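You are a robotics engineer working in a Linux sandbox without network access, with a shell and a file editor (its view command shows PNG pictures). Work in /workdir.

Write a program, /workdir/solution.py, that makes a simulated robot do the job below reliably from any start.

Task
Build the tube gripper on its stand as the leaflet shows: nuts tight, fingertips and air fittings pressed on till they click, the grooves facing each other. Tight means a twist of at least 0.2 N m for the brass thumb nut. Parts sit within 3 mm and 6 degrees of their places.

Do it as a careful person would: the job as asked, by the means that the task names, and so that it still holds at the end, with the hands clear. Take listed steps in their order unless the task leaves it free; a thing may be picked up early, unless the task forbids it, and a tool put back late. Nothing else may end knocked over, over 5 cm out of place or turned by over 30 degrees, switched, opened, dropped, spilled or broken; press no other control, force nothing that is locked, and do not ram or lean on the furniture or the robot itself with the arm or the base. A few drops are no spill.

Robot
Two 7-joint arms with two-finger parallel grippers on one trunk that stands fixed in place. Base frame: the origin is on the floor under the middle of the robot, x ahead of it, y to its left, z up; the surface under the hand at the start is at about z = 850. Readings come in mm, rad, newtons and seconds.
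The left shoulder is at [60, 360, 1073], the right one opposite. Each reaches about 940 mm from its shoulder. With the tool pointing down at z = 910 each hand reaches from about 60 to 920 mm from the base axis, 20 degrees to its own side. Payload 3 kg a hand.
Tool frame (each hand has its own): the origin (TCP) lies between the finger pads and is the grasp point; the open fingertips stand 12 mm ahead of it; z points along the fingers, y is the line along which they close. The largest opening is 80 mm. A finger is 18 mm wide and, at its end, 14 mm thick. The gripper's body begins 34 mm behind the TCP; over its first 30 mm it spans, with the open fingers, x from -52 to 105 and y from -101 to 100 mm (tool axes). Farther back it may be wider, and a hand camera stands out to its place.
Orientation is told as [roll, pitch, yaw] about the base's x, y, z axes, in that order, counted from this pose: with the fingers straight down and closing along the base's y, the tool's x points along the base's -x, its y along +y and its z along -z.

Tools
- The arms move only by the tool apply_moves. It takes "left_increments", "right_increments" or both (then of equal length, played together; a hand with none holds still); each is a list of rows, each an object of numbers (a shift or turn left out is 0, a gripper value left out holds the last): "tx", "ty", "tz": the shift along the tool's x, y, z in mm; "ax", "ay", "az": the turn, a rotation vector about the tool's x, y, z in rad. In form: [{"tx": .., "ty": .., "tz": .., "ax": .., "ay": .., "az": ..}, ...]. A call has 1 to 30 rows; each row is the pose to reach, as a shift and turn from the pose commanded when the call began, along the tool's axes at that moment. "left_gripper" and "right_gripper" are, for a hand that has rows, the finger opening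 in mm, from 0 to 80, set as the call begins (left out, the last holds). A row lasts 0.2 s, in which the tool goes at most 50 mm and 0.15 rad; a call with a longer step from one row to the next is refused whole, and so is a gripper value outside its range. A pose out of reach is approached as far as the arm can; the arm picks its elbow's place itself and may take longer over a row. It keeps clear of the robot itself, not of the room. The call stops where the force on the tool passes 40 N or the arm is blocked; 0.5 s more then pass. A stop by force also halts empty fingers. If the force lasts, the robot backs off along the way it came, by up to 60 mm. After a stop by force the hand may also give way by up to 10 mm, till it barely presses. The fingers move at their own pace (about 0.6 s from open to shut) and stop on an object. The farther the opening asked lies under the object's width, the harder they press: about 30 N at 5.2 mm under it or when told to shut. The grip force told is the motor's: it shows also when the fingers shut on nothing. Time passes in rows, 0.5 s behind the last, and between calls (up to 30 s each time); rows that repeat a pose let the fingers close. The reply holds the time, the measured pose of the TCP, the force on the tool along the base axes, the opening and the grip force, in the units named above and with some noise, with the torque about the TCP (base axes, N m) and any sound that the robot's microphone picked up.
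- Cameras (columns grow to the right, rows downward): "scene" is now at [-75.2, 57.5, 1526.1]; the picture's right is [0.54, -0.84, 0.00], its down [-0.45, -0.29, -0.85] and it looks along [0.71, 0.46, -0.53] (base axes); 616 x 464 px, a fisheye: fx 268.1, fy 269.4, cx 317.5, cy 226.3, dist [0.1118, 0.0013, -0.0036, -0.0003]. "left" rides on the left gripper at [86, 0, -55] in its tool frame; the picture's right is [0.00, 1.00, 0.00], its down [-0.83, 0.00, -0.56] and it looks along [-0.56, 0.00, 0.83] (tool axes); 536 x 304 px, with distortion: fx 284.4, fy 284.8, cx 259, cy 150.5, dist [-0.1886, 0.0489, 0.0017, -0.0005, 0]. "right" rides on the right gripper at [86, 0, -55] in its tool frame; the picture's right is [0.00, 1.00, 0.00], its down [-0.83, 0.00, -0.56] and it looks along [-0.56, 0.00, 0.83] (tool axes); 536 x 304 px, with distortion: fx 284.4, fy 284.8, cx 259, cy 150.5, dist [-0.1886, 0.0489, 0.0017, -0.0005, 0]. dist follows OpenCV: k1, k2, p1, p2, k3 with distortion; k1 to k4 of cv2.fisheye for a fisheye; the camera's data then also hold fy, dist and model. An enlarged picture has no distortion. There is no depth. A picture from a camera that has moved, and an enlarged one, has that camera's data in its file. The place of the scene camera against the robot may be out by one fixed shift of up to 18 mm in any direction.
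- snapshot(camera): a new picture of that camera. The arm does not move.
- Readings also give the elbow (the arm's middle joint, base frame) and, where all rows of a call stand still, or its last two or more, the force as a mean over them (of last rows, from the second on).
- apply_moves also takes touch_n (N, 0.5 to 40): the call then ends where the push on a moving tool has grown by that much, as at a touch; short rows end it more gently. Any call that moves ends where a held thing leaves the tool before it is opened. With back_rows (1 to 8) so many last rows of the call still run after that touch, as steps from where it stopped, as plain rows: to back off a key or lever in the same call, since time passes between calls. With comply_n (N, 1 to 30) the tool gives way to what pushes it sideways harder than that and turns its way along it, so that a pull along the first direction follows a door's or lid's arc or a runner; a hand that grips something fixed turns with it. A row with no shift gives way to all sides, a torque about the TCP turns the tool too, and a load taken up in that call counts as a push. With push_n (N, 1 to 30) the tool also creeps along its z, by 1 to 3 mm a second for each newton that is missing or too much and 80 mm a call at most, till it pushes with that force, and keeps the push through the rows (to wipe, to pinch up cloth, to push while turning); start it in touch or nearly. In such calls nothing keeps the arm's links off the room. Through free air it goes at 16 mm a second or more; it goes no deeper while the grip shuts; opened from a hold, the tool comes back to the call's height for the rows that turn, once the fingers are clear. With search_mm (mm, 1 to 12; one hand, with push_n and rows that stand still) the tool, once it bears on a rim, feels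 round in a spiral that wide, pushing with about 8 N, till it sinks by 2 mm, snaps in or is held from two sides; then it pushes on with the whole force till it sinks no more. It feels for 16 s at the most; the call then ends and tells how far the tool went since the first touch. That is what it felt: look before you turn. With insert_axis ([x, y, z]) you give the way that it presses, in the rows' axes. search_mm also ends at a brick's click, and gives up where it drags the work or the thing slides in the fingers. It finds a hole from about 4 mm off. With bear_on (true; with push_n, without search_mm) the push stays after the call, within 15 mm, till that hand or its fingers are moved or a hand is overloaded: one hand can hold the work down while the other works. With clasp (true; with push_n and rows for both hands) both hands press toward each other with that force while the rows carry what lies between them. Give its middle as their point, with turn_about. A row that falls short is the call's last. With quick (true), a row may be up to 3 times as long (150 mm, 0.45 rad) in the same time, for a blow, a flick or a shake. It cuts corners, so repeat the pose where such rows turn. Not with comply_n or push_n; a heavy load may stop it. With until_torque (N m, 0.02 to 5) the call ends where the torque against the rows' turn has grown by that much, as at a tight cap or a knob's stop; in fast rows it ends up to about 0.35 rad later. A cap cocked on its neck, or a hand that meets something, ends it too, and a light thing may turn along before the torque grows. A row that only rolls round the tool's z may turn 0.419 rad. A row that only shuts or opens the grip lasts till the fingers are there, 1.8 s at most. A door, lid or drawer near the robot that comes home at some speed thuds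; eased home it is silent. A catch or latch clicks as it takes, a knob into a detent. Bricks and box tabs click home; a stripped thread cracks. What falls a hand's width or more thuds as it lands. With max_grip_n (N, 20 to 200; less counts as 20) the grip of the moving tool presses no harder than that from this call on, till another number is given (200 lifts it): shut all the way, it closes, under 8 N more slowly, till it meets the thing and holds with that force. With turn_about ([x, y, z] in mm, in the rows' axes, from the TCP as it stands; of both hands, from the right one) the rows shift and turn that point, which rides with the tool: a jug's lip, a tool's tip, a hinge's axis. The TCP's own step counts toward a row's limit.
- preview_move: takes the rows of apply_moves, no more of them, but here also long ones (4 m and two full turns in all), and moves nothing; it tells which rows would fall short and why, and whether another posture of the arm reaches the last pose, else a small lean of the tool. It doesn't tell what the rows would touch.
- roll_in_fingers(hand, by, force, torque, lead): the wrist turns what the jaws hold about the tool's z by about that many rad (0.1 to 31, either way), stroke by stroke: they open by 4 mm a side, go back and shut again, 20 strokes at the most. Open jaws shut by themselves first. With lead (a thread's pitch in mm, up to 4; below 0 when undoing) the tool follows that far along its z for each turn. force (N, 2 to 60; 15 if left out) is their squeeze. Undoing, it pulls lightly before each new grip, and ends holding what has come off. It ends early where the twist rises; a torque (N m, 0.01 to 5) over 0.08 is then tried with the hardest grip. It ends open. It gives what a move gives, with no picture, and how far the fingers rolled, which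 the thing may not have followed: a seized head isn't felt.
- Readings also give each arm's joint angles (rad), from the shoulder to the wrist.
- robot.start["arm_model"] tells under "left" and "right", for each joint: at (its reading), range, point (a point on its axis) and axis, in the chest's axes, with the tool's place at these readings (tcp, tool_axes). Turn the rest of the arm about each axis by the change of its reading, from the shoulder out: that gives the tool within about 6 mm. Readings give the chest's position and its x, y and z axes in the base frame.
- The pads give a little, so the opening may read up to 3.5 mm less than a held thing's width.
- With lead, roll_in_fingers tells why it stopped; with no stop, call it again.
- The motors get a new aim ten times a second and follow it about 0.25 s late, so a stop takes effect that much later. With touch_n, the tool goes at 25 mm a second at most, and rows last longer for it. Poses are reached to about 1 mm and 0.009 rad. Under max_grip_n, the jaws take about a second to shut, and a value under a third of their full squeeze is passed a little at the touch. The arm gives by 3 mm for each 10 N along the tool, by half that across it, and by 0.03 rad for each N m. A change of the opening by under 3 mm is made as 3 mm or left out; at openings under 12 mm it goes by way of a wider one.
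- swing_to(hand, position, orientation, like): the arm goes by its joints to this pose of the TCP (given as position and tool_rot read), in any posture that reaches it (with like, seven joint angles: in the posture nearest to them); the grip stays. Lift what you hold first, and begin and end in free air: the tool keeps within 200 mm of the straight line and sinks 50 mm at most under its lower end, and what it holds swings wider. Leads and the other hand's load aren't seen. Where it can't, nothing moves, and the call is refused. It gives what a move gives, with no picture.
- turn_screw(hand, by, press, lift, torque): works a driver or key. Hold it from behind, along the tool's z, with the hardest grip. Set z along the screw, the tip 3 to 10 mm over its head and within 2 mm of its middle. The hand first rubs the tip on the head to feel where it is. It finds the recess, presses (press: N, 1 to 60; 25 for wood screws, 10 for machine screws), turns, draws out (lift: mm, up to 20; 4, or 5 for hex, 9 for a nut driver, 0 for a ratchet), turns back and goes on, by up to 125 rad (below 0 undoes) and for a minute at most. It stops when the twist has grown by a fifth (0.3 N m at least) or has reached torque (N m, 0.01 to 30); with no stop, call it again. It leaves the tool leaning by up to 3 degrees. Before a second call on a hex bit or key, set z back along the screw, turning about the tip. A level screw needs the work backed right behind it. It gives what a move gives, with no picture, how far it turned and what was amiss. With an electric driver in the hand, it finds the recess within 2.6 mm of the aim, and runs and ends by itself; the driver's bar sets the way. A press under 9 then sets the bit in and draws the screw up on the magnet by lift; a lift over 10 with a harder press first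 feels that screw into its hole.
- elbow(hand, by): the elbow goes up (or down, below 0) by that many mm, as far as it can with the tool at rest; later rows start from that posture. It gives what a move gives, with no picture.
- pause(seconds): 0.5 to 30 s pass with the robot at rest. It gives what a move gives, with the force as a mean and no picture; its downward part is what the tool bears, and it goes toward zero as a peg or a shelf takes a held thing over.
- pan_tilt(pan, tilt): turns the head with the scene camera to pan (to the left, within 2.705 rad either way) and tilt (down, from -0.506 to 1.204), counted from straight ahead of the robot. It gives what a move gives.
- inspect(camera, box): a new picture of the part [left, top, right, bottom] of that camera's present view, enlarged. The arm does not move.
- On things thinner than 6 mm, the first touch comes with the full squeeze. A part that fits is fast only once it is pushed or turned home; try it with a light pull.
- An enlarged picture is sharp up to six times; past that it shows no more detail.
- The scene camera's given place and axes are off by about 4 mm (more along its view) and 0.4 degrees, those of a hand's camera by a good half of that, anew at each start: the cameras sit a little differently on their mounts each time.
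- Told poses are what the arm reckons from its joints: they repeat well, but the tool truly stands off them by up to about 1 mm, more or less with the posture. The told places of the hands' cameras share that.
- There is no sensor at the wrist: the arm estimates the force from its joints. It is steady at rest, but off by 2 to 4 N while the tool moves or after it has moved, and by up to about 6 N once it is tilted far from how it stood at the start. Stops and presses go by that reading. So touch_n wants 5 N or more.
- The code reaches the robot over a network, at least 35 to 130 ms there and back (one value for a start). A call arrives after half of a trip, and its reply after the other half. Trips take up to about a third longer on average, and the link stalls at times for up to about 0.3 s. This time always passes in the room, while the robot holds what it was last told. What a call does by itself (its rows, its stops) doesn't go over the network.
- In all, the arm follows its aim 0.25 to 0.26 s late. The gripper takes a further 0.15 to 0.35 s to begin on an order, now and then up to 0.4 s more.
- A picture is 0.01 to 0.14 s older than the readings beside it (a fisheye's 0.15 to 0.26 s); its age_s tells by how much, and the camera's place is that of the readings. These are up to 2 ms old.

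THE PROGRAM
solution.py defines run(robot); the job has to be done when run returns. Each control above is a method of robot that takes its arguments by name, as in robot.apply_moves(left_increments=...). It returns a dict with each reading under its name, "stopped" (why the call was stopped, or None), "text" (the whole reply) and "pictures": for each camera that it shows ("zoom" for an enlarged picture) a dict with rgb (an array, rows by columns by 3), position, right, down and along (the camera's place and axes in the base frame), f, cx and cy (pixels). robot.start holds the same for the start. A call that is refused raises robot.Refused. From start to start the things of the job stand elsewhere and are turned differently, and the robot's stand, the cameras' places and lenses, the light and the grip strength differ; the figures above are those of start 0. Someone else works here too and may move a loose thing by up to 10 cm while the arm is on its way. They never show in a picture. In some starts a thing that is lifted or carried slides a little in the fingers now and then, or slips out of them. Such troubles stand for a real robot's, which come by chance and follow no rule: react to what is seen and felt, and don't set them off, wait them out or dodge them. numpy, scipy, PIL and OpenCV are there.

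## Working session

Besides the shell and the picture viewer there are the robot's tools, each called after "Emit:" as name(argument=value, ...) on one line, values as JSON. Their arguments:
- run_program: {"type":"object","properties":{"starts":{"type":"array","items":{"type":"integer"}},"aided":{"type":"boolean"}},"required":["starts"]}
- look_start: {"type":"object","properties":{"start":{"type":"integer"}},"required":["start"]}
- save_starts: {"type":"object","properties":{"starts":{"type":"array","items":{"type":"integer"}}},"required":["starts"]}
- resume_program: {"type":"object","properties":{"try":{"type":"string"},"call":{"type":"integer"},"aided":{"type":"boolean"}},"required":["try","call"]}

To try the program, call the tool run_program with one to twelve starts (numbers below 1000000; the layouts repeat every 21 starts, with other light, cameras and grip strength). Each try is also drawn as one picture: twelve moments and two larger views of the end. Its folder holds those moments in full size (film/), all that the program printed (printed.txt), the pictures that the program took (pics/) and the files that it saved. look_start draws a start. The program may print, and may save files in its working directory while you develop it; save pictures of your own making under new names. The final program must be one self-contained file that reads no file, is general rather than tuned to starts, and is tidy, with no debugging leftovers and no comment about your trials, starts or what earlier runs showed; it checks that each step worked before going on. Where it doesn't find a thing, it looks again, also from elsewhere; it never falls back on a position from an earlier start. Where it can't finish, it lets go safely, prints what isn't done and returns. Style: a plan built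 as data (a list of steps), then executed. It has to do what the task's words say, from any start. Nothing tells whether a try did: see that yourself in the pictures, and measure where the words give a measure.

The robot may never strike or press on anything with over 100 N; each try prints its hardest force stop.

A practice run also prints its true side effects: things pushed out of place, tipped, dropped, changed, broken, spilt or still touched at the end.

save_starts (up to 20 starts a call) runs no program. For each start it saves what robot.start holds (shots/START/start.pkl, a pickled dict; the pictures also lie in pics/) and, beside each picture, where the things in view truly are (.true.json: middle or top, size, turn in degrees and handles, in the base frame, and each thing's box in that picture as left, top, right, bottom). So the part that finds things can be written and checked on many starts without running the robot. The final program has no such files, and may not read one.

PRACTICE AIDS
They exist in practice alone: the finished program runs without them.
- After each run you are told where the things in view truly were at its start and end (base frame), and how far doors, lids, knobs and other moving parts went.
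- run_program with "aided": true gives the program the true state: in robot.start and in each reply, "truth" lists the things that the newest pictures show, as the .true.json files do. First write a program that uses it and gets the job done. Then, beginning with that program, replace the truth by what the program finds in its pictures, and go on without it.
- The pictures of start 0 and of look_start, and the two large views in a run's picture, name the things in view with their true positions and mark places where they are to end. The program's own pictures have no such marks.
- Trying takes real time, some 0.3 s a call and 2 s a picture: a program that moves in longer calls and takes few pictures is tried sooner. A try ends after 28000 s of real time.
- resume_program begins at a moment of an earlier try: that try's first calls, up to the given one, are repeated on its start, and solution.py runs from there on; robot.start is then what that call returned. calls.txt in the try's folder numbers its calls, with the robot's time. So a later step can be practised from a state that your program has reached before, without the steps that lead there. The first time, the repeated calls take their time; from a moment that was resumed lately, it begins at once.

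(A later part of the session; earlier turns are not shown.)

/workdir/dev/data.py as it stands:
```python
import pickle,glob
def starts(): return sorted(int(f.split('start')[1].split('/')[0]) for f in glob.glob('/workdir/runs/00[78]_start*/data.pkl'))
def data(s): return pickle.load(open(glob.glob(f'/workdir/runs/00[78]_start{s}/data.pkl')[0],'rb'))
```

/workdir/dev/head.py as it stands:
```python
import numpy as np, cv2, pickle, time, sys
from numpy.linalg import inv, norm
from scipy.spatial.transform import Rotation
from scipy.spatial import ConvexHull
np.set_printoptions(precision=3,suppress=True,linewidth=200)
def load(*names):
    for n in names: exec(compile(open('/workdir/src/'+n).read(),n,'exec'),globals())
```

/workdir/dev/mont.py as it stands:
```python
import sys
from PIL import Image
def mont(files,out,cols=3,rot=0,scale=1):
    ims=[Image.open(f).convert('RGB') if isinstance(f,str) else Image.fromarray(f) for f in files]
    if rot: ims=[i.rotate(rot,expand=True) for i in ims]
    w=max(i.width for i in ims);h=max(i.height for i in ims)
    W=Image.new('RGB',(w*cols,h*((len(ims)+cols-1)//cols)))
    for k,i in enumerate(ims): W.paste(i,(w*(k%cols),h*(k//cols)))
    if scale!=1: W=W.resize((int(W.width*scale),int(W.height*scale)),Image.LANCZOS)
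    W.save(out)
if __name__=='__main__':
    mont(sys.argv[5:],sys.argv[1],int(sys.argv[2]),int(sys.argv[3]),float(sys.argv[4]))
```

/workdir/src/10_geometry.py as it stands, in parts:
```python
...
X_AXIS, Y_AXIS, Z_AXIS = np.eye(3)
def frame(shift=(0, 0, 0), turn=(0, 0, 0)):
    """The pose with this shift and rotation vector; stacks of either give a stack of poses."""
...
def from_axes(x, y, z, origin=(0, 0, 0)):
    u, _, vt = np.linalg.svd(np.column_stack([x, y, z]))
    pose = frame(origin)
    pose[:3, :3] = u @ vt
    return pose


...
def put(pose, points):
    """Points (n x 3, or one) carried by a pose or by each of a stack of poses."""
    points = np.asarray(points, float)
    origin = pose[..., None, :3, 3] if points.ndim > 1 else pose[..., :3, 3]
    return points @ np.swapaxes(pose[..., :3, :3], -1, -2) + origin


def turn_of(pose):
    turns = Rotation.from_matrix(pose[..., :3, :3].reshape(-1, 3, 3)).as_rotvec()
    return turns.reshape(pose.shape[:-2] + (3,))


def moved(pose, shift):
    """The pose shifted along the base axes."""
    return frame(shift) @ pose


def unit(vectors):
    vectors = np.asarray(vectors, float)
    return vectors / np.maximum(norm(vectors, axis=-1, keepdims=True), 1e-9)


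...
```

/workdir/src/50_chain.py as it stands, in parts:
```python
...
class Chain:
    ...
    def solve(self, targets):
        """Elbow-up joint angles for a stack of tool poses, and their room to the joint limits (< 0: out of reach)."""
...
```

```bash
cd /workdir && cat > src/20_view.py <<'E'
# ---------------------------------------------------------------- pictures

class View:
    """A picture without distortion, its camera's pose, and the solids (the hand's own fingers) that hide part of it."""

    def __init__(self, picture, correction=np.eye(4), blinds=()):
        self.pose = from_axes(picture["right"], picture["down"], picture["along"], picture["position"]) @ correction
        self.focal, self.centre = picture["f"], np.array([picture["cx"], picture["cy"]])
        self.size = np.array(picture["rgb"].shape[1::-1])
        self.image = cv2.GaussianBlur(picture["rgb"].astype(np.float32), (0, 0), 0.7)
        self.blinds = blinds

    @property
    def eye(self):
        return self.pose[:3, 3]

    def pixels(self, points):
        local = (points - self.eye) @ self.pose[:3, :3]
        return self.focal * local[..., :2] / np.maximum(local[..., 2:], 1) + self.centre

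    def scale(self, points):
        """Pixels to the millimetre at these points."""
        return self.focal / np.maximum((points - self.eye) @ self.pose[:3, 2], 1)

    def on_level(self, pixels, height):
        rays = (pixels - self.centre) / self.focal @ self.pose[:3, :2].T + self.pose[:3, 2]
        return self.eye + rays * ((height - self.eye[2]) / rays[..., 2])[..., None]

    def shows(self, points):
        pixels = self.pixels(points)
        return ((pixels > 4) & (pixels < self.size - 5)).all(-1) & ~hidden(points, self.eye, self.blinds)

    def colours(self, pixels):
        if not len(pixels):
            return np.zeros(pixels.shape[:-1] + (3,), np.float32)
        grid = pixels.astype(np.float32).reshape(len(pixels), -1, 2)
        found = cv2.remap(self.image, grid, None, cv2.INTER_LINEAR, borderMode=cv2.BORDER_REPLICATE)
        return found.reshape(pixels.shape[:-1] + (3,))


def hull(corners):
    """The planes (outward normal, offset) of the convex solid round these corners."""
    planes = ConvexHull(corners).equations
    return planes[np.unique(planes.round(3), axis=0, return_index=True)[1]]


def hidden(points, eye, solids):
    """Which points the eye cannot see because one of the convex solids is in the way; both may be stacked."""
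    result = np.zeros(points.shape[:-1], bool)
    for planes in solids:
        here = points @ planes[:, :3].T + planes[:, 3] + 0.1
        there = (eye @ planes[:, :3].T + planes[:, 3] + 0.1)[..., None, :]
        cut = here / (here - there + 1e-9)
        enters = np.where(here > 0, np.where(there < 0, cut, 2), 0).max(-1)
        leaves = np.where((there > 0) & (here <= 0), cut, 1).min(-1)
        result |= enters < leaves
    return result


def coloured(rgb, name):
    """Which of these colours go by that name."""
    if not rgb.size:
        return np.zeros(rgb.shape[:-1], bool)
    hsv = cv2.cvtColor(np.float32(rgb).reshape(-1, 1, 3) / 255, cv2.COLOR_RGB2HSV).reshape(rgb.shape)
    low, high = COLOURS[name]
    return ((hsv >= low) & (hsv <= high)).all(-1)
E
cat > src/15_consts.py <<'E'
COLOURS = {  # lowest and highest hue (degrees), saturation and value
    "orange": ((5, 0.5, 0.15), (31, 1, 1)),
    "yellow": ((31, 0.45, 0.1), (85, 1, 1)),
    "green": ((120, 0.13, 0.15), (190, 0.7, 0.8)),
    "blue": ((200, 0.45, 0.15), (240, 1, 1)),
    "metal": ((0, 0, 0.2), (360, 0.3, 1)),
    "dark": ((0, 0, 0), (360, 0.4, 0.55)),
}
E
cat > src/30_shape.py <<'E'
# ---------------------------------------------------------------- shapes

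class Shape:
    """A thing's sharp edges, its round sides (about axes along z), its colours and the convex solids it is made of."""

    def __init__(self, step):
        self.step = step
        self.edges = np.zeros((0, 6))
        self.rounds = np.zeros((0, 5))
        self.paints, self.pieces, self.solids = [], [], []

    def along(self, length):
        count = max(1, round(length / self.step))
        return (np.arange(count)[:, None] + 0.5) / count

    def line(self, start, end, trim=0.6):
        start, way = np.array(start, float), np.subtract(end, start)
        length = norm(way) - 2 * trim
        points = start + unit(way) * (trim + length * self.along(length))
        self.edges = np.vstack([self.edges, np.hstack([points, np.tile(unit(way) * length / len(points), (len(points), 1))])])

    def ring(self, x, y, z, radius):
        spokes = circle(max(8, round(2 * np.pi * radius / self.step)))
        tangents = np.cross(Z_AXIS, spokes) * 2 * np.pi * radius / len(spokes)
        self.edges = np.vstack([self.edges, np.hstack([radius * spokes + (x, y, z), tangents])])

    def solid(self, corners):
        self.pieces.append(np.array(corners, float))
        self.solids.append(hull(corners))

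    def rim(self, outline, z, trim=0.6):
        for start, end in zip(outline, outline[1:] + outline[:1]):
            self.line((*start, z), (*end, z), trim)

    def block(self, xs, ys, zs, rims=(1,), uprights=False, trim=0.6):
        outline = [(xs[0], ys[0]), (xs[1], ys[0]), (xs[1], ys[1]), (xs[0], ys[1])]
        for end in rims:
            self.rim(outline, zs[end], trim)
        for corner in outline if uprights else ():
            self.line((*corner, zs[0]), (*corner, zs[1]))
        self.solid(list(product(xs, ys, zs)))

    def rod(self, x, y, zs, radius, rims=(), colour=None):
        for end in rims:
            self.ring(x, y, zs[end], radius)
        heights = zs[0] + (zs[1] - zs[0]) * self.along(zs[1] - zs[0])[:, 0]
        sides = [(x, y, z, side * radius, (zs[1] - zs[0]) / len(heights)) for z in heights for side in (-1, 1)]
        self.rounds = np.vstack([self.rounds, sides])
        self.solid(np.vstack([radius * circle(12) + (x, y, z) for z in zs]))
        if colour:
            self.paints.append((colour, radius * circle(12) + (x, y, np.mean(zs))))

    def joined(self, other, pose):
        """This shape with another standing upright on it."""
        both = Shape(self.step)
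        edges = np.hstack([put(pose, other.edges[:, :3]), other.edges[:, 3:] @ pose[:3, :3].T])
        both.edges = np.vstack([self.edges, edges])
        both.rounds = np.vstack([self.rounds, np.hstack([put(pose, other.rounds[:, :3]), other.rounds[:, 3:]])])
        both.paints, both.pieces = self.paints, self.pieces + [put(pose, piece) for piece in other.pieces]
        both.solids = self.solids + other.solids_at(pose)
        return both

    def solids_at(self, pose):
        return [planes @ inv(pose) for planes in self.solids]

    @property
    def corners(self):
        return np.vstack(self.pieces)

    @property
    def middle(self):
        return (self.corners.min(0) + self.corners.max(0)) / 2

    @property
    def radius(self):
        return norm(self.corners - self.middle, axis=1).max()

    def outline(self, eye):
        """Points on the edges as seen from the eye (or each of a stack), the piece of edge at each, and which of them show."""
        toward = (eye[..., None, :] - self.rounds[:, :3]) * (1, 1, 0)
        radii, far = self.rounds[:, 3:4], np.maximum(norm(toward, axis=-1, keepdims=True), 1e-6)
        near = np.minimum(np.abs(radii) / far, 1)
        sides = self.rounds[:, :3] + (np.abs(radii) * near * toward + radii * np.sqrt(1 - near ** 2) * np.cross(Z_AXIS, toward)) / far
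        points = np.concatenate([np.broadcast_to(self.edges[:, :3], eye.shape[:-1] + (len(self.edges), 3)), sides], -2)
        pieces = np.vstack([self.edges[:, 3:], self.rounds[:, 4:] * Z_AXIS])
        return points, pieces, ~hidden(points, eye, self.solids)


def circle(count):
    angles = np.arange(count) * 2 * np.pi / count
    return np.column_stack([np.cos(angles), np.sin(angles), np.zeros(count)])
E
cat > src/32_models.py <<'E'
def stand_shape():
    shape = Shape(4)
    shape.block((-93.8, 93.8), (-56.1, 56.1), (0, 16.2), trim=6)
    shape.step = 1.5
    for x, radius in ((-42, 4), (42, 6)):
        shape.rod(x, 12, (16.2, 28.2), radius)
        shape.ring(x, 12, 30, radius - 1.55)
    return shape


def body_shape():
    shape = Shape(4)
    shape.block((-71.8, 71.8), (-37.6, 37.6), (0, 19.1), trim=5)
    shape.block((-70.7, 70.7), (-4.4, 37.2), (19.1, 39.2), trim=3)
    for side in (-1, 1):
        shape.step = 3
        shape.block((8.5 * side, 67.6 * side), (5.4, 27), (39.2, 46.8))
        shape.step = 1.8
        shape.rod(58 * side, 16.2, (46.8, 66), 3)
        shape.ring(58 * side, 16.2, 67.2, 1.95)
        shape.rod(32 * side, 16.2, (46.8, 52.8), 2)
        shape.ring(18 * side, -25.7, 19.1, 4.2)
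        shape.ring(54 * side, -25.7, 19.1, 6.2)
    shape.paints.append(("dark", np.array(list(product((-66, -36, 0, 36, 66), (-30, -18), (19.1,))))))
    return shape


def finger_shape():
    shape = Shape(2)
    shape.solid(list(product((0, 56), (-9, 9), (0, 9))))
    for y in (-9, 9):
        shape.line((10, y, 9), (54, y, 9))
        shape.line((2, y, 0), (54, y, 0))
    for x, z in ((56, 9), (56, 0), (0, 0), (10, 9)):
        shape.line((x, -7, z), (x, 7, z))
    shape.block((0, 10), (-8.8, 8.8), (9, 42), uprights=True)
    shape.block((2.5, 7.5), (-5, 5), (42, 52.8), rims=(), uprights=True)
    shape.block((3.7, 6.3), (-3.8, 3.8), (52.8, 54), trim=0.3)
    for x, radius in ((21, 2.3), (47, 3.3)):
        shape.ring(x, 0, 9, radius)
        shape.ring(x, 0, 0, radius)
    shape.paints.append(("metal", np.array([(34, 0, 9), (34, 0, 0), (34, 9, 4), (34, -9, 4), (5, 9, 25), (5, -9, 25), (0, 0, 25), (10, 0, 25)])))
    return shape


def tip_shape():
    shape = Shape(1.5)
    outline = [(9.6, -10), (-9.6, -10), (-9.6, -5.85), (-3.7, 0), (-9.6, 5.85), (-9.6, 10), (9.6, 10)]
    shape.rim(outline, 0)
    shape.rim(outline, 22)
    for corner in outline:
        shape.line((*corner, 0), (*corner, 22))
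    for side in (-1, 1):
        shape.solid([(x, side * y, z) for x, y in ((9.6, -1), (9.6, 10), (-9.6, 10), (-9.6, 5.85), (-2.7, -1)) for z in (0, 22)])
    shape.rim([(0.5, -5.2), (5.9, -5.2), (5.9, 5.2), (0.5, 5.2)], 0)
    shape.paints.append(("orange", np.array([(4, 10, 11), (4, -10, 11), (9.6, 0, 11), (-9.6, 8, 11), (-9.6, -8, 11), (4, 0, 22), (-4, 7, 0), (-4, -7, 0)])))
    return shape


def nut_shape():
    shape = Shape(1.5)
    shape.rod(0, 0, (4, 16), 12.6, rims=(0, 1), colour="yellow")
    shape.rod(0, 0, (0, 4), 7, rims=(0,))
    shape.ring(0, 0, 16, 3.3)
    shape.ring(0, 0, 0, 3.3)
    shape.paints.append(("yellow", np.vstack([9.5 * circle(8) + (0, 0, z) for z in (4, 16)])))
    return shape


def fitting_shape():
    shape = Shape(1.2)
    shape.rod(0, 0, (1.2, 10), 4, colour="yellow")
    shape.ring(0, 0, 0, 3)
    shape.solid(np.vstack([2.9 * circle(6) + (0, 0, z) for z in (0, 1.2)]))
    shape.rod(0, 0, (10, 23), 7, rims=(0, 1))
    shape.rod(0, 0, (24, 28), 6.25, rims=(1,), colour="blue")
    shape.paints.append(("blue", 5 * circle(8) + (0, 0, 28)))
    return shape


def sensor_shape():
    shape = Shape(1.5)
    shape.rod(0, 0, (1.2, 22), 5.85)
    shape.ring(0, 0, 3, 5.85)
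    shape.solid(np.vstack([4.8 * circle(6) + (0, 0, z) for z in (0, 1.2)]))
    shape.rod(0, 0, (22, 37), 6.9, rims=(0,), colour="yellow")
    shape.rod(0, 0, (38, 43), 4, rims=(1,), colour="yellow")
    return shape


def pads_shape(gap):
    """The hand's own pads and fingers, in the tool's frame."""
    shape = Shape(1)
    for side in (-1, 1):
        inner, seam, outer = (side * (gap / 2 + depth) for depth in (1, 9, 14))
        shape.solid(list(product((-9, 9), (inner, outer), (-6, 12))))
        shape.solid([(x, side * (gap / 2 + y), z) for x in (-10.5, 10.5) for y, z in ((9.5, -6.3), (14, -6.3), (25, -23), (25, -34), (12, -34))])
        shape.line((9, seam, -6), (9, seam, 12), 1.5)
        shape.line((9, inner + 2 * side, 12), (9, seam, 12))
        shape.line((9, inner + 2 * side, -6), (9, seam, -6))
        shape.line((-9, inner + 2 * side, -6), (-9, seam, -6))
    return shape
E
cat > src/40_fit.py <<'E'
# ---------------------------------------------------------------- finding a shape's pose in pictures

def edge_matches(shape, pose, view, reach):
    """For each edge point in sight: the point, its sideways direction, how far off (mm) the picture's edge lies, how sure that is, and its length."""
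    points, pieces, shown = shape.outline(put(inv(pose), view.eye))
    points, pieces = put(pose, points[shown]), pieces[shown] @ pose[:3, :3].T
    shown = view.shows(points)
    points, pieces = points[shown], pieces[shown]
    pixels, scale = view.pixels(points), view.scale(points)
    run = view.pixels(points + pieces / 2) - view.pixels(points - pieces / 2)
    ahead = unit(run)
    across = ahead[:, ::-1] * (-1, 1)
    steps = np.arange(-reach - 1, reach + 1.1, 0.5)
    grid = pixels[:, None, None] + steps[:, None, None] * across[:, None, None] + np.array([[-1.5], [0], [1.5]]) * ahead[:, None, None]
    strips = np.sqrt(view.colours(grid) + 15) * 22
    profile = strips.mean(2)
    slope = norm(profile[:, 2:] - profile[:, :-2], axis=-1)
    slope = np.maximum(slope - norm(strips[:, 1:-1, 2] - strips[:, 1:-1, 0], axis=-1) * 0.4, 0)
    peaks = (slope[:, 1:-1] >= slope[:, :-2]) & (slope[:, 1:-1] > slope[:, 2:])
    merit = peaks * slope[:, 1:-1] / (slope[:, 1:-1] + 12) * np.exp(-(steps[2:-2] / reach) ** 2 * 1.4)
    best, index = merit.argmax(1) + 1, np.arange(len(points))
    before, at, after = (slope[index, best + step] for step in (-1, 0, 1))
    offset = steps[1:-1][best] + np.clip(0.25 * (before - after) / np.minimum(before - 2 * at + after, -1e-6), -0.3, 0.3)
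    depthward = -(across * (pixels - view.centre)).sum(1) / view.focal
    sideways = np.column_stack([across, depthward]) @ view.pose[:3, :3].T
    sure = np.clip((at - 1.5) / 4, 0, 1) * (merit.max(1) > 0)
    return points, sideways, offset / scale, sure, norm(run, axis=1) / scale, scale


def refine(shape, pose, views, slack=(8, 8, 8, 0.3, 0.3, 0.3), reaches=(3, 2, 1.3, 0.9, 0.6, 0.5), axes=np.eye(3)):
    """The pose at which the shape's edges lie on those in the views.

    slack: how far the given pose may be off, in mm and rad along and about the axes; reaches: how far (mm) each round looks for edges.
    """
    middle, change = shape.middle, np.zeros(6)
    stiffness = np.diag(1 / np.square(slack))
    for reach in reaches:
        pivot = put(pose, middle)
        found = [edge_matches(shape, pose, view, float(np.clip(round(reach * view.scale(pivot)), 2, 30))) for view in views]
        points, sideways, offset, sure, length, scale = map(np.concatenate, zip(*found))
        jacobian = np.hstack([sideways @ axes, np.cross(points - pivot, sideways) @ axes])
        spread = np.maximum(0.3 * reach, 0.6 / scale)
        step = np.zeros(6)
        for _ in range(4):
            weight = 0.1 * sure * length / (spread ** 2 + (offset - jacobian @ step) ** 2)
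            step = np.linalg.solve((jacobian.T * weight) @ jacobian + stiffness, (jacobian.T * weight) @ offset - stiffness @ change)
        change += step
        pose = frame(pivot + axes @ step[:3], axes @ step[3:]) @ moved(pose, -pivot)
    return pose


def evidence(shape, pose, views):
    """How well the views bear the pose out: the share of edge found, the found less the missing length (mm a view), and the share of right colours."""
    found = [edge_matches(shape, pose, view, 4.0) for view in views]
    _, _, offset, sure, length, scale = map(np.concatenate, zip(*found))
    support = sure * np.exp(-(offset / (0.25 + 0.8 / scale)) ** 2)
    right = [np.zeros(0)]
    for view, (name, spots) in product(views, shape.paints):
        spots = put(pose, spots[~hidden(spots, put(inv(pose), view.eye), shape.solids)])
        right.append(coloured(view.colours(view.pixels(spots[view.shows(spots)])), name))
    right = np.concatenate(right)
    return support @ length / max(length.sum(), 1), (support - 0.4) @ length / len(views), (right.sum() + 0.5) / (len(right) + 0.5)


def likely_poses(shape, turns, view, spot, span, count):
    """The poses, each resting on the floor within span of the spot, whose outlines match the view best."""
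    poses = turns.copy()
    poses[:, :3, 3] = spot - put(turns, shape.middle)
    poses[:, 2, 3] = spot[2] - put(turns, shape.corners)[..., 2].min(1)
    middle = put(poses, shape.middle).mean(0)
    grain = shape.radius / 24
    zoom, shift = 1 / (grain * view.scale(middle)), int(span / grain) + 1
    half = 40 + shift
    origin = view.pixels(middle) - half / zoom
    image = cv2.GaussianBlur(np.sqrt(view.image + 15) * 22, (0, 0), 0.45 / zoom)
    image = cv2.warpAffine(image, np.column_stack([zoom * np.eye(2), -zoom * origin]), (2 * half, 2 * half), borderMode=cv2.BORDER_REPLICATE)
    slopes = np.stack([cv2.Sobel(image, -1, 1, 0), cv2.Sobel(image, -1, 0, 1)], -1) / 8
    whole = np.square(slopes).sum((2, 3)) + 1e-6
    maps = []
    for across in circle(24)[:12, :2]:
        part = np.square(slopes @ across).sum(2)
        answer = np.float32((part / whole) ** 5 * part / (part + 6))
        answer = cv2.GaussianBlur(cv2.dilate(answer, np.ones((2, 2))), (0, 0), 0.9)
        maps.append(answer - 0.6 * cv2.blur(answer, (15, 15)) - 0.15)
    windows = sliding_window_view(np.float32(maps), (2 * shift + 1,) * 2, axis=(1, 2))
    points, pieces, shown = shape.outline(put(inv(poses), view.eye))
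    points = put(poses, points)
    pixels = view.pixels(points)
    runs = view.pixels(points + pieces @ np.swapaxes(poses[:, :3, :3], 1, 2)) - pixels
    bins = np.round(np.arctan2(runs[..., 0], -runs[..., 1]) * 12 / np.pi).astype(int) % 12
    cells = np.clip(np.round((pixels - origin) * zoom).astype(int) - shift, 0, windows.shape[1] - 1)
    lengths = np.float32(norm(runs, axis=-1))
    scores = np.zeros(len(poses))
    for index, seen in enumerate(shown):
        table = np.tensordot(lengths[index, seen], windows[bins[index, seen], cells[index, seen, 1], cells[index, seen, 0]], 1)
        row, column = np.unravel_index(table.argmax(), table.shape)
        scores[index] = table[row, column]
        centre = put(poses[index], shape.middle)
        poses[index, :3, 3] += view.on_level(view.pixels(centre) + (np.array([column, row]) - shift) / zoom, centre[2]) - centre
    return poses[np.argsort(-scores)[:count]]
E
cat > dev/viz.py <<'E'
from head import *
import head
def overlay(shape,pose,v,scale=1.5,crop=None):
    P,_,sh=shape.outline(head.put(inv(pose),v.eye)); P=head.put(pose,P[sh]); u=v.pixels(P[v.shows(P)])
    im=cv2.resize(np.clip(v.image,0,255).astype(np.uint8),None,fx=scale,fy=scale,interpolation=cv2.INTER_CUBIC)
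    for a in u: cv2.circle(im,tuple(np.round(((a+.5)*scale-.5)*16).astype(int).tolist()),14,(255,0,255),-1,cv2.LINE_AA,4)
    if crop:
        c=v.pixels(head.put(pose,shape.middle))*scale; r=shape.radius*v.scale(head.put(pose,shape.middle))*scale*1.25
        k=crop/(2*r); im=cv2.warpAffine(im,np.array([[k,0,-k*(c[0]-r)],[0,k,-k*(c[1]-r)]]),(crop,crop),flags=cv2.INTER_AREA)
    return np.ascontiguousarray(im[::-1,::-1])
def label(im,t):
    for i,l in enumerate(t.split('\n')):
        cv2.putText(im,l,(2,12+13*i),0,.4,(0,0,0),3); cv2.putText(im,l,(2,12+13*i),0,.4,(255,255,255),1)
    return im
E
cat >> dev/head.py <<'E'
from itertools import product
from numpy.lib.stride_tricks import sliding_window_view
from scipy.spatial import cKDTree
from scipy import ndimage
from dataclasses import dataclass, field
E
cat > dev/t4.py <<'E'
import head; head.load('10_geometry.py','15_consts.py','20_view.py','30_shape.py','32_models.py','40_fit.py')
from head import *
from data import *
from viz import *
from mont import mont
MOUNT=from_axes([0,1,0],[-.8268,0,-.5625],[-.5625,0,.8268],[85.7,0,-55.2])
def calib(D,h,ims=None):
    pads=D['pads'][h]; out=[]
    for idx in ((0,),(1,2),(3,4)):
        V=[View(pads[i]) for i in idx]
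        for v in V: v.pose=MOUNT
        sh=pads_shape(pads[idx[0]]['gap'])
        T=refine(sh,np.eye(4),V,slack=(3,3,3,.004,.004,.004),reaches=(4,4,3,2,1.3,.9,.6,.5,.4))
        C=inv(MOUNT)@inv(T)@MOUNT
        out.append((C,evidence(sh,T,V)[0]))
        if ims is not None: ims+=[overlay(sh,T,v,1) for v in V]
    return out
if __name__=='__main__':
  ims=[]
  for s in starts():
    D=data(s)
    for h in ('left','right'):
        o=calib(D,h,ims if s==7 else None); print(s,h,*[ (np.r_[C[:3,3],turn_of(C)*1000].round(2),round(e,2)) for C,e in o])
  mont(ims,'/tmp/a.png',3)
E
cd dev && python3 t4.py | sed 's/array//g; s/np.float64//g'
```

```text
1 left (([ 0.45, -1.67, -3.68,  0.1 , -0.04, -0.15]), (0.51)) (([ 0.63,  2.09,  0.37, -0.17, -0.52, -0.97]), (0.76)) (([ 0.71,  1.83,  0.14, -0.39, -0.29, -0.24]), (0.71))
1 right (([ 1.3 , -0.14,  0.17,  0.01, -0.13, -0.34]), (0.38)) (([-2.45,  1.28, -3.49,  0.3 , -0.58, -1.3 ]), (0.8)) (([-0.04,  0.57,  3.38, -0.18, -0.08, -0.42]), (0.56))
2 left (([-0.92, -1.39,  0.31,  0.04,  0.04,  0.  ]), (0.27)) (([ 1.25,  1.04,  2.25, -0.07,  0.07,  0.34]), (0.32)) (([ 0.63, -0.38,  2.22,  0.12,  0.46,  1.8 ]), (0.45))
2 right (([-1.38, -3.97, -3.05,  1.03, -0.05, -0.07]), (0.64)) (([-1.36, -0.74,  3.44, -0.97, -0.16, -0.2 ]), (0.71)) (([-1.48, -1.03,  2.97, -0.96, -0.37, -0.59]), (0.75))
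5 left (([-0.73, -3.67, -3.21,  0.33,  0.06,  0.01]), (0.57)) (([-0.48, -0.43,  2.97, -0.79, -0.56, -0.93]), (0.72)) (([-0.36, -0.76,  2.32, -0.36, -0.85, -1.19]), (0.8))
5 right (([ 1.78, -0.15,  0.23, -0.04,  0.1 ,  0.1 ]), (0.51)) (([ 2.24,  1.08,  2.75, -0.75,  0.45,  0.61]), (0.68)) (([ 2.23,  0.77,  2.14, -0.68,  0.79,  1.27]), (0.7))
6 left (([-0.58, -1.33,  0.27, -0.29, -0.05,  0.05]), (0.47)) (([ 0.76, -1.22,  0.58, -0.11,  0.13,  0.49]), (0.31)) (([ 2.32, -1.45, -2.46,  0.16, -0.35, -0.87]), (0.41))
6 right (([ 0.4 , -1.37, -0.74, -0.41,  0.17,  0.22]), (0.5)) (([ 1.08, -0.93,  0.16, -0.62,  0.87,  1.46]), (0.73)) (([ 1.09, -1.17, -0.37, -0.43,  1.58,  2.99]), (0.76))
7 left (([-0.41, -0.46, -0.93, -0.05, -0.07,  0.09]), (0.41)) (([-0.86,  2.13, -0.86, -0.5 , -0.43, -0.51]), (0.79)) (([-0.79,  2.1 , -1.09, -0.21, -1.  , -1.73]), (0.78))
7 right (([ 0.02, -0.28, -0.02,  0.  ,  0.01, -0.01]), (0.33)) (([-0.79, -2.3 ,  2.31, -0.66, -0.06, -0.55]), (0.81)) (([-0.78, -2.37,  2.13, -0.43,  0.06, -0.09]), (0.78))
8 left (([ 0.11, -0.27,  1.08, -0.11, -0.03,  0.05]), (0.45)) (([-0.89, -1.1 , -0.31, -0.27,  0.1 ,  0.28]), (0.65)) (([-0.91, -1.26, -0.7 , -0.06,  0.2 ,  0.5 ]), (0.69))
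8 right (([ 0.53, -2.57, -0.89, -0.63,  0.07,  0.1 ]), (0.48)) (([ 1.15, -1.81,  0.37, -0.64,  0.34,  0.58]), (0.67)) (([ 1.07, -2.03,  0.07, -0.7 ,  0.43,  0.71]), (0.7))
9 left (([ 1.01,  0.3 ,  0.27, -0.06,  0.05,  0.08]), (0.24)) (([ 1.87,  0.95, -1.03, -0.01,  0.  , -0.2 ]), (0.39)) (([ 1.95,  0.43, -1.1 ,  0.01,  0.23,  0.63]), (0.54))
9 right (([-0.49,  1.33, -2.14, -0.44,  0.01, -0.08]), (0.62)) (([ 0.18,  2.14, -0.43, -0.61, -0.05, -0.12]), (0.79)) (([ 0.25,  1.94, -0.91, -0.43, -0.61, -1.29]), (0.83))
10 left (([-1.24, -2.5 , -0.86,  0.33, -0.03, -0.12]), (0.66)) (([ 0.38, -0.85,  2.01,  0.23,  0.45,  0.84]), (0.55)) (([ 2.37, -1.81,  0.25,  0.47,  0.77,  1.74]), (0.49))
10 right (([-1.56, -1.1 ,  0.53, -0.06,  0.04,  0.02]), (0.35)) (([ 2.56,  0.11,  2.86, -0.07,  0.06, -0.24]), (0.65)) (([ 2.61, -0.15,  2.48, -0.18,  0.18, -0.04]), (0.66))
11 left (([ 1.16, -1.01, -2.66, -0.09, -0.06, -0.18]), (0.49)) (([ 1.59,  0.62,  0.29, -0.12, -0.11, -0.45]), (0.74)) (([ 1.58,  0.41, -0.17, -0.03,  0.03, -0.71]), (0.72))
11 right (([ 1.13,  1.92, -0.69, -0.02,  0.09,  0.05]), (0.63)) (([ 1.68,  2.74,  1.41, -0.21, -0.14, -0.36]), (0.81)) (([ 1.66,  2.58,  0.86, -0.69,  0.49,  0.82]), (0.9))
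12 left (([ 0.23, -1.9 , -1.51,  0.41,  0.17,  0.2 ]), (0.64)) (([ 0.27,  0.81,  4.51, -0.75,  0.43,  0.95]), (0.74)) (([ 0.17,  0.65,  4.14, -0.48,  1.06,  2.26]), (0.75))
12 right (([-1.73, -1.73, -4.62,  0.37, -0.09, -0.07]), (0.61)) (([-1.77,  1.13,  0.95, -0.19, -0.35, -0.66]), (0.61)) (([-1.84,  0.94,  0.61, -0.27, -0.69, -1.34]), (0.62))
13 left (([ 0.48, -2.95, -3.07,  0.23, -0.11, -0.11]), (0.65)) (([ 0.49,  0.61,  3.81, -0.89, -0.26, -0.24]), (0.74)) (([ 0.54,  0.42,  3.35, -0.83, -0.71, -1.67]), (0.82))
13 right (([-1.12, -0.09, -1.08, -0.34, -0.02, -0.05]), (0.42)) (([-1.76,  0.83,  0.59, -0.13,  0.02, -0.06]), (0.61)) (([-1.83,  0.63,  0.17,  0.01,  0.05,  0.33]), (0.7))
15 left (([-0.31,  0.99, -1.12,  0.1 ,  0.01, -0.08]), (0.58)) (([ 0.21,  2.13,  1.44, -0.95,  0.18,  0.41]), (0.85)) (([ 0.2 ,  2.  ,  1.31, -0.59,  0.3 ,  0.85]), (0.79))
15 right (([-0.25, -2.41, -4.64,  0.38, -0.06, -0.05]), (0.59)) (([-0.39,  0.49,  0.96, -0.34, -0.02, -0.18]), (0.65)) (([-0.42,  0.36,  0.75, -0.42,  0.04, -0.01]), (0.66))
16 left (([ 2.49, -3.02, -2.98,  0.08,  0.13,  0.2 ]), (0.43)) (([2.42, 0.29, 3.02, 0.  , 0.26, 0.47]), (0.53)) (([2.52, 0.14, 2.47, 0.06, 0.79, 2.27]), (0.54))
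16 right (([-0.09, -1.42, -1.59, -0.63,  0.05,  0.08]), (0.44)) (([-0.97, -1.57, -1.88, -0.67,  0.12,  0.26]), (0.69)) (([ 1.33, -0.09,  1.84,  0.07,  0.52,  1.13]), (0.51))
18 left (([ 1.13, -1.56, -5.64,  0.15,  0.02,  0.1 ]), (0.67)) (([ 1.06,  2.05,  1.57, -0.62,  0.2 ,  0.46]), (0.8)) (([ 1.09,  1.81,  0.96, -0.51,  0.78,  1.51]), (0.69))
18 right (([ 2.11, -2.7 , -3.6 ,  0.96,  0.13,  0.19]), (0.63)) (([ 1.98,  0.37,  2.84, -0.99,  0.31,  0.25]), (0.69)) (([ 1.99,  0.12,  2.29, -0.78,  0.84,  1.26]), (0.74))
```

View /tmp/a.png

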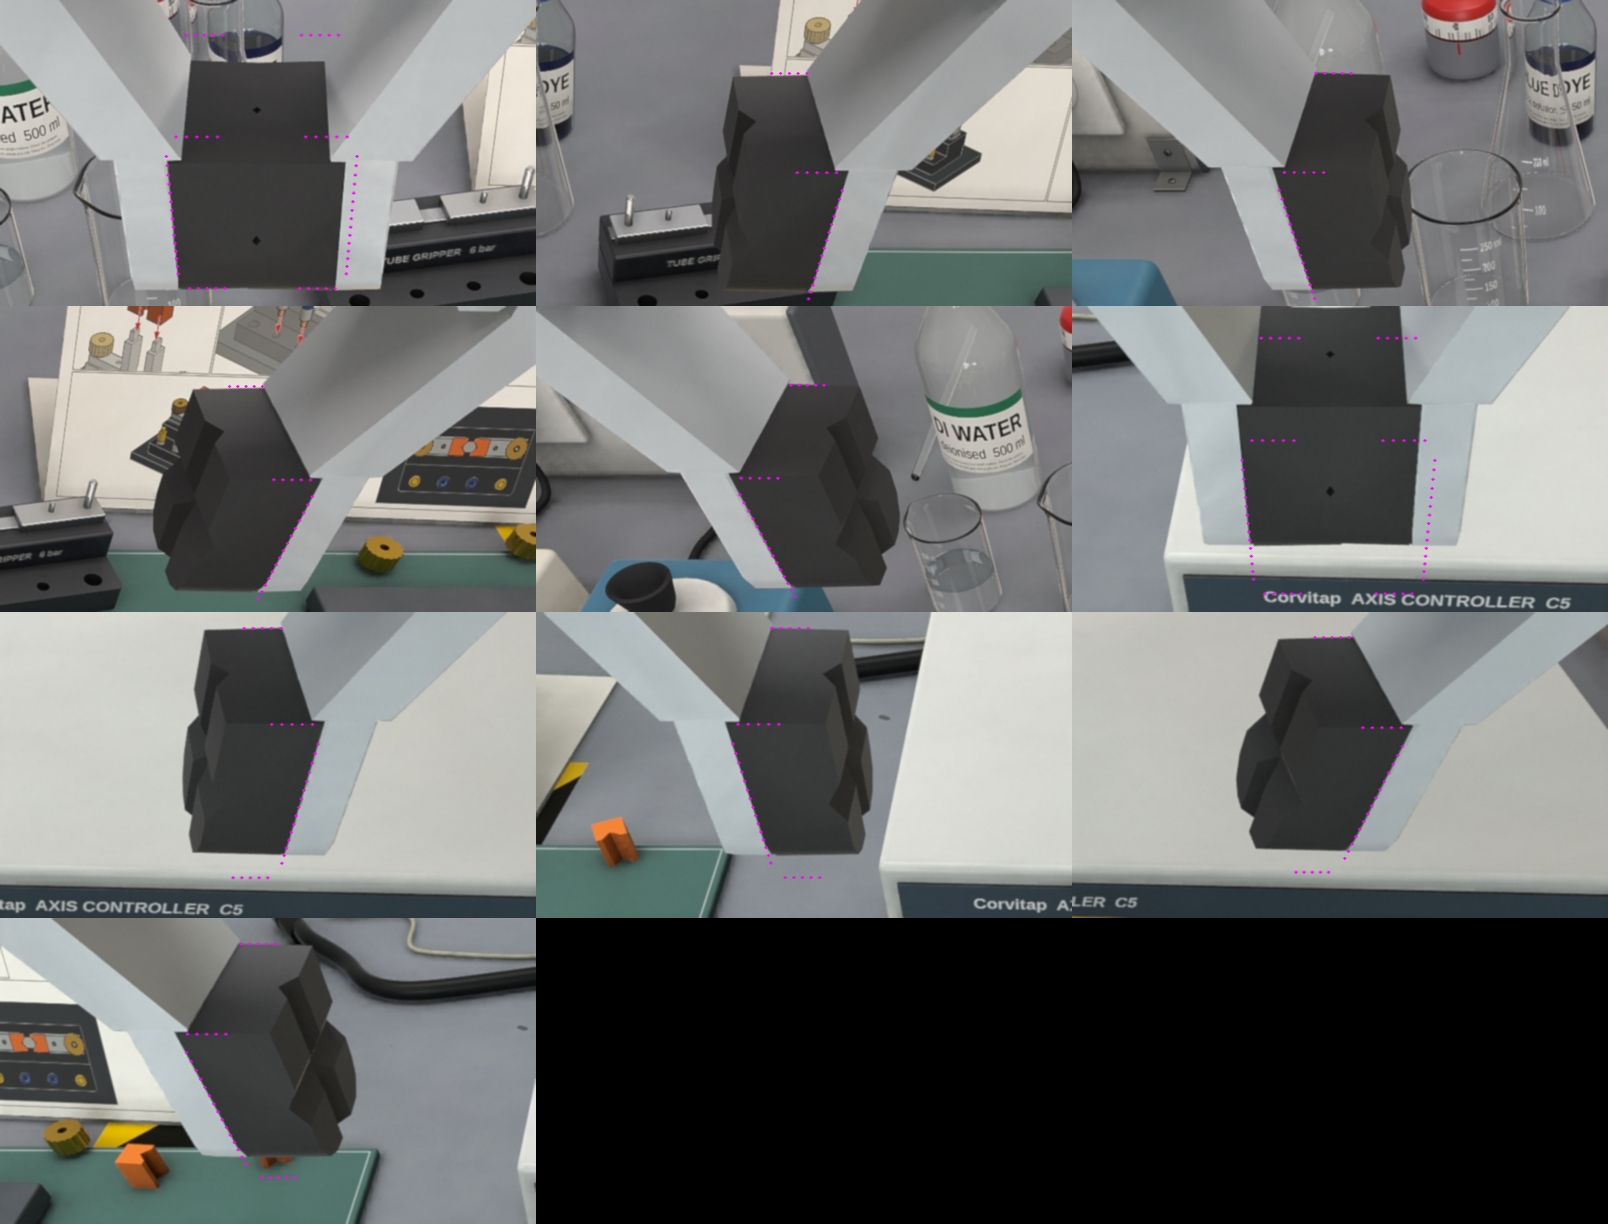

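```bash
cd /workdir/dev && cat > bundle.py <<'E'
"""dev: joint fit of dimensions, poses and camera corrections"""
import head
from head import *
from scipy.optimize import least_squares
import copy, scipy.sparse as sp, scipy.sparse.linalg as spl
def bundle(items,dims,free,cals,reaches=(1.5,1,.7,.5,.4,.4),calprior=(2,2,3,.003,.003,.003,1e-5),verbose=True):
    """items: dict(make, pose, views=[(View, calkey)], slack)   cals: key -> 7-vector"""
    H=head; keys=list(cals); nd=len(free)
    def cv(v,c):
        w=copy.copy(v); w.pose=v.pose@H.frame(c[:3],c[3:6]); w.focal=v.focal*(1+c[6]); return w
    for reach in reaches:
        N=nd+7*len(keys)+6*len(items); rows=[];R=[];W=[];SP=[]
        for j,it in enumerate(items):
            sh=it['make'](dims); alts=[it['make'](dict(dims,**{k:dims[k]+1e-3})) for k in free]
            T=it['pose']; piv=H.put(T,sh.middle)
            for v0,key in it['views']:
                v=cv(v0,cals[key]); eye=H.put(inv(T),v.eye)
                P,_,s=sh.outline(eye); idx=np.nonzero(s)[0]; idx=idx[v.shows(H.put(T,P[idx]))]
                pts,side,off,sure,ln,sc=H.edge_matches(sh,T,v,float(np.clip(round(reach*v.scale(piv)),2,30)))
                J=np.zeros((len(pts),N))
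                for k,a in enumerate(alts):
                    Pa=a.outline(eye)[0]
                    if len(Pa)==len(P): J[:,k]=((H.put(T,Pa[idx])-pts)*side).sum(1)/1e-3
                o=nd+7*keys.index(key); A=v.pose[:3,:3]
                J[:,o:o+3]=-side@A; J[:,o+3:o+6]=-np.cross(pts-v.eye,side)@A
                J[:,o+6]=(((pts-v.eye)@A)[:,:2]*(side@A)[:,:2]).sum(1)
                o=nd+7*len(keys)+6*j; J[:,o:o+3]=side; J[:,o+3:o+6]=np.cross(pts-piv,side)
                rows.append(sp.csr_matrix(J));R.append(off);W.append(sure*np.minimum(ln,1.5)*.1);SP.append(np.maximum(.3*reach,.6/sc))
        J=sp.vstack(rows).tocsr();R,W,SP=map(np.concatenate,(R,W,SP))
        pri=1/np.concatenate([np.full(nd,1.)]+[calprior]*len(keys)+[it.get('slack',(9,9,9,.3,.3,.3)) for it in items])**2
        x0=np.concatenate([np.zeros(nd)]+[cals[k] for k in keys]+[np.zeros(6*len(items))]); x=np.zeros(N)
        for _ in range(5):
            w=W/(SP**2+(R-J@x)**2); A=(J.T@J.multiply(w[:,None])).toarray()+np.diag(pri); x=np.linalg.solve(A,J.T@(w*R)-pri*x0)
        for k,d in zip(free,x): dims[k]+=d
        for i,k in enumerate(keys): cals[k]=cals[k]+x[nd+7*i:nd+7*i+7]
        for j,it in enumerate(items):
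            o=nd+7*len(keys)+6*j; piv=H.put(it['pose'],it['make'](dims).middle); it['pose']=H.frame(piv+x[o:o+3],x[o+3:o+6])@H.moved(it['pose'],-piv)
    if verbose: print('median res mm',np.median(np.abs(R-J@x)[W>.05]).round(3),{k:(round(float(dims[k]),2),round(float(s),2)) for k,s in zip(free,np.sqrt(np.diag(inv(A))))})
    return cv
E
cat > t5.py <<'E'
import head; head.load('10_geometry.py','15_consts.py','20_view.py','30_shape.py','32_models.py','40_fit.py')
from head import *
from data import *
from viz import *
from mont import mont
from bundle import bundle
MOUNT=from_axes([0,1,0],[-.8268,0,-.5625],[-.5625,0,.8268],[85.7,0,-55.2])
def pads(gap):
  def make(d):
    shape = Shape(1)
    for side in (-1, 1):
        inner, seam, seam2 = (side * (gap / 2 + depth) for depth in (3, d['seam'],d['seam2']))
        shape.solid(list(product((-8, 8), (inner, seam), (-4, 8))))
        shape.line((9, seam, d['z0']), (9, seam2, d['z1']), 1.5)
        shape.line((9, inner , d['z1']), (9, seam, d['z1']))
        shape.line((9, inner , d['z0']), (9, seam, d['z0']))
        shape.line((-9, inner , d['z2']), (-9, seam, d['z2']))
    return shape
  return make
def stand(d):
    shape = Shape(4)
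    shape.block((-d['sL'], d['sL']), (-d['sW'], d['sW']), (0, d['sH']), trim=6)
    shape.step = 1.5
    for x, radius in ((-42, 4), (42, 6)):
        shape.rod(x, d['py'], (16.2, 28.2), radius)
        shape.ring(x, d['py'], 30, radius - d['ch'])
    return shape
dims=dict(seam=8.7,seam2=8.7,z0=-6,z1=9.1,z2=-6,sL=93.8,sW=56.1,sH=16.2,py=12,ch=1.55)
items=[];cals={};tr={}
for s in starts():
    D=data(s); t=[t for t in D['truth'] if t['name']=='service stand'][0]
    for h in ('left','right'):
        P=D['pads'][h]; V=[View(P[i]) for i in (3,4)]
        for v in V: v.pose=MOUNT
        sh=pads(P[3]['gap'])(dims); best=[]
        for a,b in product((-2,0,2),(-2,0,2)):
            T=refine(sh,frame(MOUNT[:3,:3]@(a,b,0)),V,slack=(3,3,3,.001,.001,.001),reaches=(3,2,1.3,.9,.6,.5)); best.append((evidence(sh,T,V)[0],T))
        e,T=max(best,key=lambda a:a[0]); C=inv(MOUNT)@inv(T)@MOUNT; cals[s,h]=np.r_[C[:3,3],turn_of(C),0]
        for idx in ((1,2),(3,4)):
            V=[View(P[i]) for i in idx]
            for v in V: v.pose=MOUNT
            items.append(dict(make=pads(np.mean([P[i]['gap'] for i in idx])),pose=np.eye(4),views=[(v,(s,h)) for v in V],slack=[1e-3]*3+[1e-6]*3))
    for h in ('left','right'):
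        if len(D['stand'][h])<3: continue
        T=frame([*t['centre'][:2],858],[0,0,np.radians(t['yaw'])]); c=cals[s,h]
        T=refine(stand(dims),T,[View(p,frame(c[:3],c[3:6])) for p in D['stand'][h]])
        items.append(dict(make=stand,pose=T,views=[(View(p),(s,h)) for p in D['stand'][h]],t=t,key=(s,h)))
c0={k:v.copy() for k,v in cals.items()}
cv=bundle(items,dims,list(dims),cals,calprior=(2,2,3,.003,.003,.003,.01))
for it in items:
    if 't' in it: k=it['key']; print(k,len(it['views']),(cals[k]*[1,1,1,1e3,1e3,1e3,1e3]).round(2),(it['pose'][:3,3]-[*it['t']['centre'][:2],858]).round(2),(np.degrees(turn_of(it['pose']))-[0,0,it['t']['yaw']]).round(2))
A=np.array(list(cals.values()))*[1,1,1,1e3,1e3,1e3,1e3]; print(A.mean(0),A.std(0))
pickle.dump(cals,open('cals.pkl','wb'))
ims=[overlay(it['make'](dims),it['pose'],cv(v,cals[k]),1) for it in items[:5] for v,k in it['views']]
mont(ims,'/tmp/a.png',4,0,.9)
E
time python3 t5.py
```

```text
median res mm 0.126 {'seam': (9.33, 0.05), 'seam2': (9.32, 0.04), 'z0': (-6.89, 0.11), 'z1': (8.19, 0.1), 'z2': (-6.69, 0.11), 'sL': (94.07, 0.05), 'sW': (56.6, 0.03), 'sH': (16.45, 0.05), 'py': (12.86, 0.03), 'ch': (1.55, 0.02)}
(1, 'left') 5 [ 0.64  2.04 -1.53 -0.51 -0.59 -1.65  5.59] [-1.23  0.14  0.82] [ 0.76 -0.49  0.25]
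(1, 'right') 4 [-2.64  1.13 -4.64 -2.88  0.41 -2.65 -5.61] [-1.22 -0.73  2.41] [ 0.36 -0.24 -0.04]
(2, 'left') 5 [ 3.05 -2.91 -1.18  5.46  0.15 -0.15  1.43] [-1.65  0.71  0.66] [ 0.27 -0.33  0.09]
(2, 'right') 3 [-1.15 -1.03  2.06 -3.84 -2.56  0.35 -0.07] [-0.76  0.96  1.61] [ 0.36 -0.35  0.1 ]
(5, 'left') 5 [-0.78 -0.3   0.85  1.67  2.01 -3.45  3.63] [-1.32  1.3   1.2 ] [ 0.32 -0.22  0.02]
(5, 'right') 5 [ 2.13  1.24  1.21  2.34  2.5   2.17 -2.97] [-0.17  0.4   0.45] [ 0.67 -0.38 -0.06]
(6, 'left') 4 [-4.31 -0.63 -0.21 -2.54 -1.9  -1.06  9.18] [0.72 0.93 0.98] [ 0.21 -0.45 -0.03]
(6, 'right') 5 [ 0.91 -0.67 -1.82  2.63  3.55  3.15  2.52] [-0.15 -0.78  0.86] [ 0.41 -0.46  0.01]
(7, 'left') 4 [-0.65  2.05 -2.6  -2.33 -3.44 -3.26  4.93] [ 0.26 -1.4   1.38] [ 0.1  -0.62 -0.03]
(7, 'right') 4 [-0.84 -1.84  0.87  3.39  0.74  0.3  -0.6 ] [-0.46 -0.37  1.41] [ 0.53 -0.5  -0.13]
(8, 'left') 5 [-0.54 -0.38 -2.33  7.57 -3.08  1.24  2.23] [-1.68 -1.75  1.31] [ 0.2  -0.43  0.14]
(8, 'right') 3 [ 1.31 -2.01 -0.39 -2.25 -1.07  1.57 -6.28] [-0.82 -0.17  3.04] [ 0.78 -0.64 -0.03]
(9, 'left') 5 [ 1.57 -2.06  1.22 -2.11  4.71  1.83  3.6 ] [-0.99 -0.72  1.13] [ 0.42 -0.46  0.46]
(10, 'left') 5 [-1.39  0.99  4.45 -1.85  2.94  0.48  1.66] [0.63 1.16 1.46] [ 0.45 -0.42  0.23]
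(10, 'right') 3 [ 2.06 -0.36  1.68 -4.03  5.31 -1.07 -0.73] [ 0.05 -0.37  0.78] [ 0.2  -0.38 -0.34]
(11, 'left') 5 [ 1.46  0.67 -1.54  1.26  1.43 -0.67  3.34] [-1.65  0.38  0.84] [ 0.54 -0.46 -0.02]
(11, 'right') 4 [ 1.38  3.02 -0.03  1.8   3.64  0.88 -3.44] [-0.42  0.71  2.76] [ 0.77 -0.31 -0.19]
(12, 'left') 5 [ 0.4   1.06  2.84  1.76 -0.65  2.88  1.41] [-2.21 -0.73  1.45] [ 0.33 -0.48 -0.  ]
(12, 'right') 4 [-1.66  0.99  0.08 -0.93 -1.34  0.45 -5.37] [-1.29 -0.77  0.58] [ 0.41 -0.66 -0.  ]
(13, 'left') 5 [ 0.25  0.59  2.16 -1.17  1.54 -2.71  1.89] [-1.21 -0.31  1.06] [ 0.46 -0.41  0.11]
(13, 'right') 4 [-1.88  0.63 -0.23 -1.39  0.84  0.58 -6.36] [-0.25  0.94  2.66] [ 0.83 -0.69  0.23]
(15, 'left') 5 [ 0.27  2.54  0.04  3.12 -0.46  0.58 -1.38] [-0.09 -0.78 -0.34] [ 0.43 -0.61 -0.13]
(15, 'right') 4 [-0.6   0.65  0.11  1.64  2.28  0.49 -6.47] [-0.2   0.63  2.16] [ 0.88 -0.31  0.06]
(16, 'left') 5 [ 2.09 -0.75  2.73  2.23  5.    2.06  5.36] [-1.47 -1.04  0.71] [ 0.35 -0.38  0.39]
(16, 'right') 4 [-1.01 -1.14 -3.13  4.66  0.66  1.54 -6.04] [-1.41  0.23  0.76] [ 0.65 -0.5   0.42]
(18, 'left') 5 [ 0.92  1.94 -0.43 -0.97  1.73  0.3   4.77] [ 0.36 -2.27  0.81] [ 0.43 -0.61 -0.18]
[ 0.111  0.284 -0.017  0.43   0.905  0.128  0.187] [1.638 1.486 1.977 2.838 2.313 1.821 4.203]
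real	0m14.784s
user	0m14.515s
sys	0m0.459s
```

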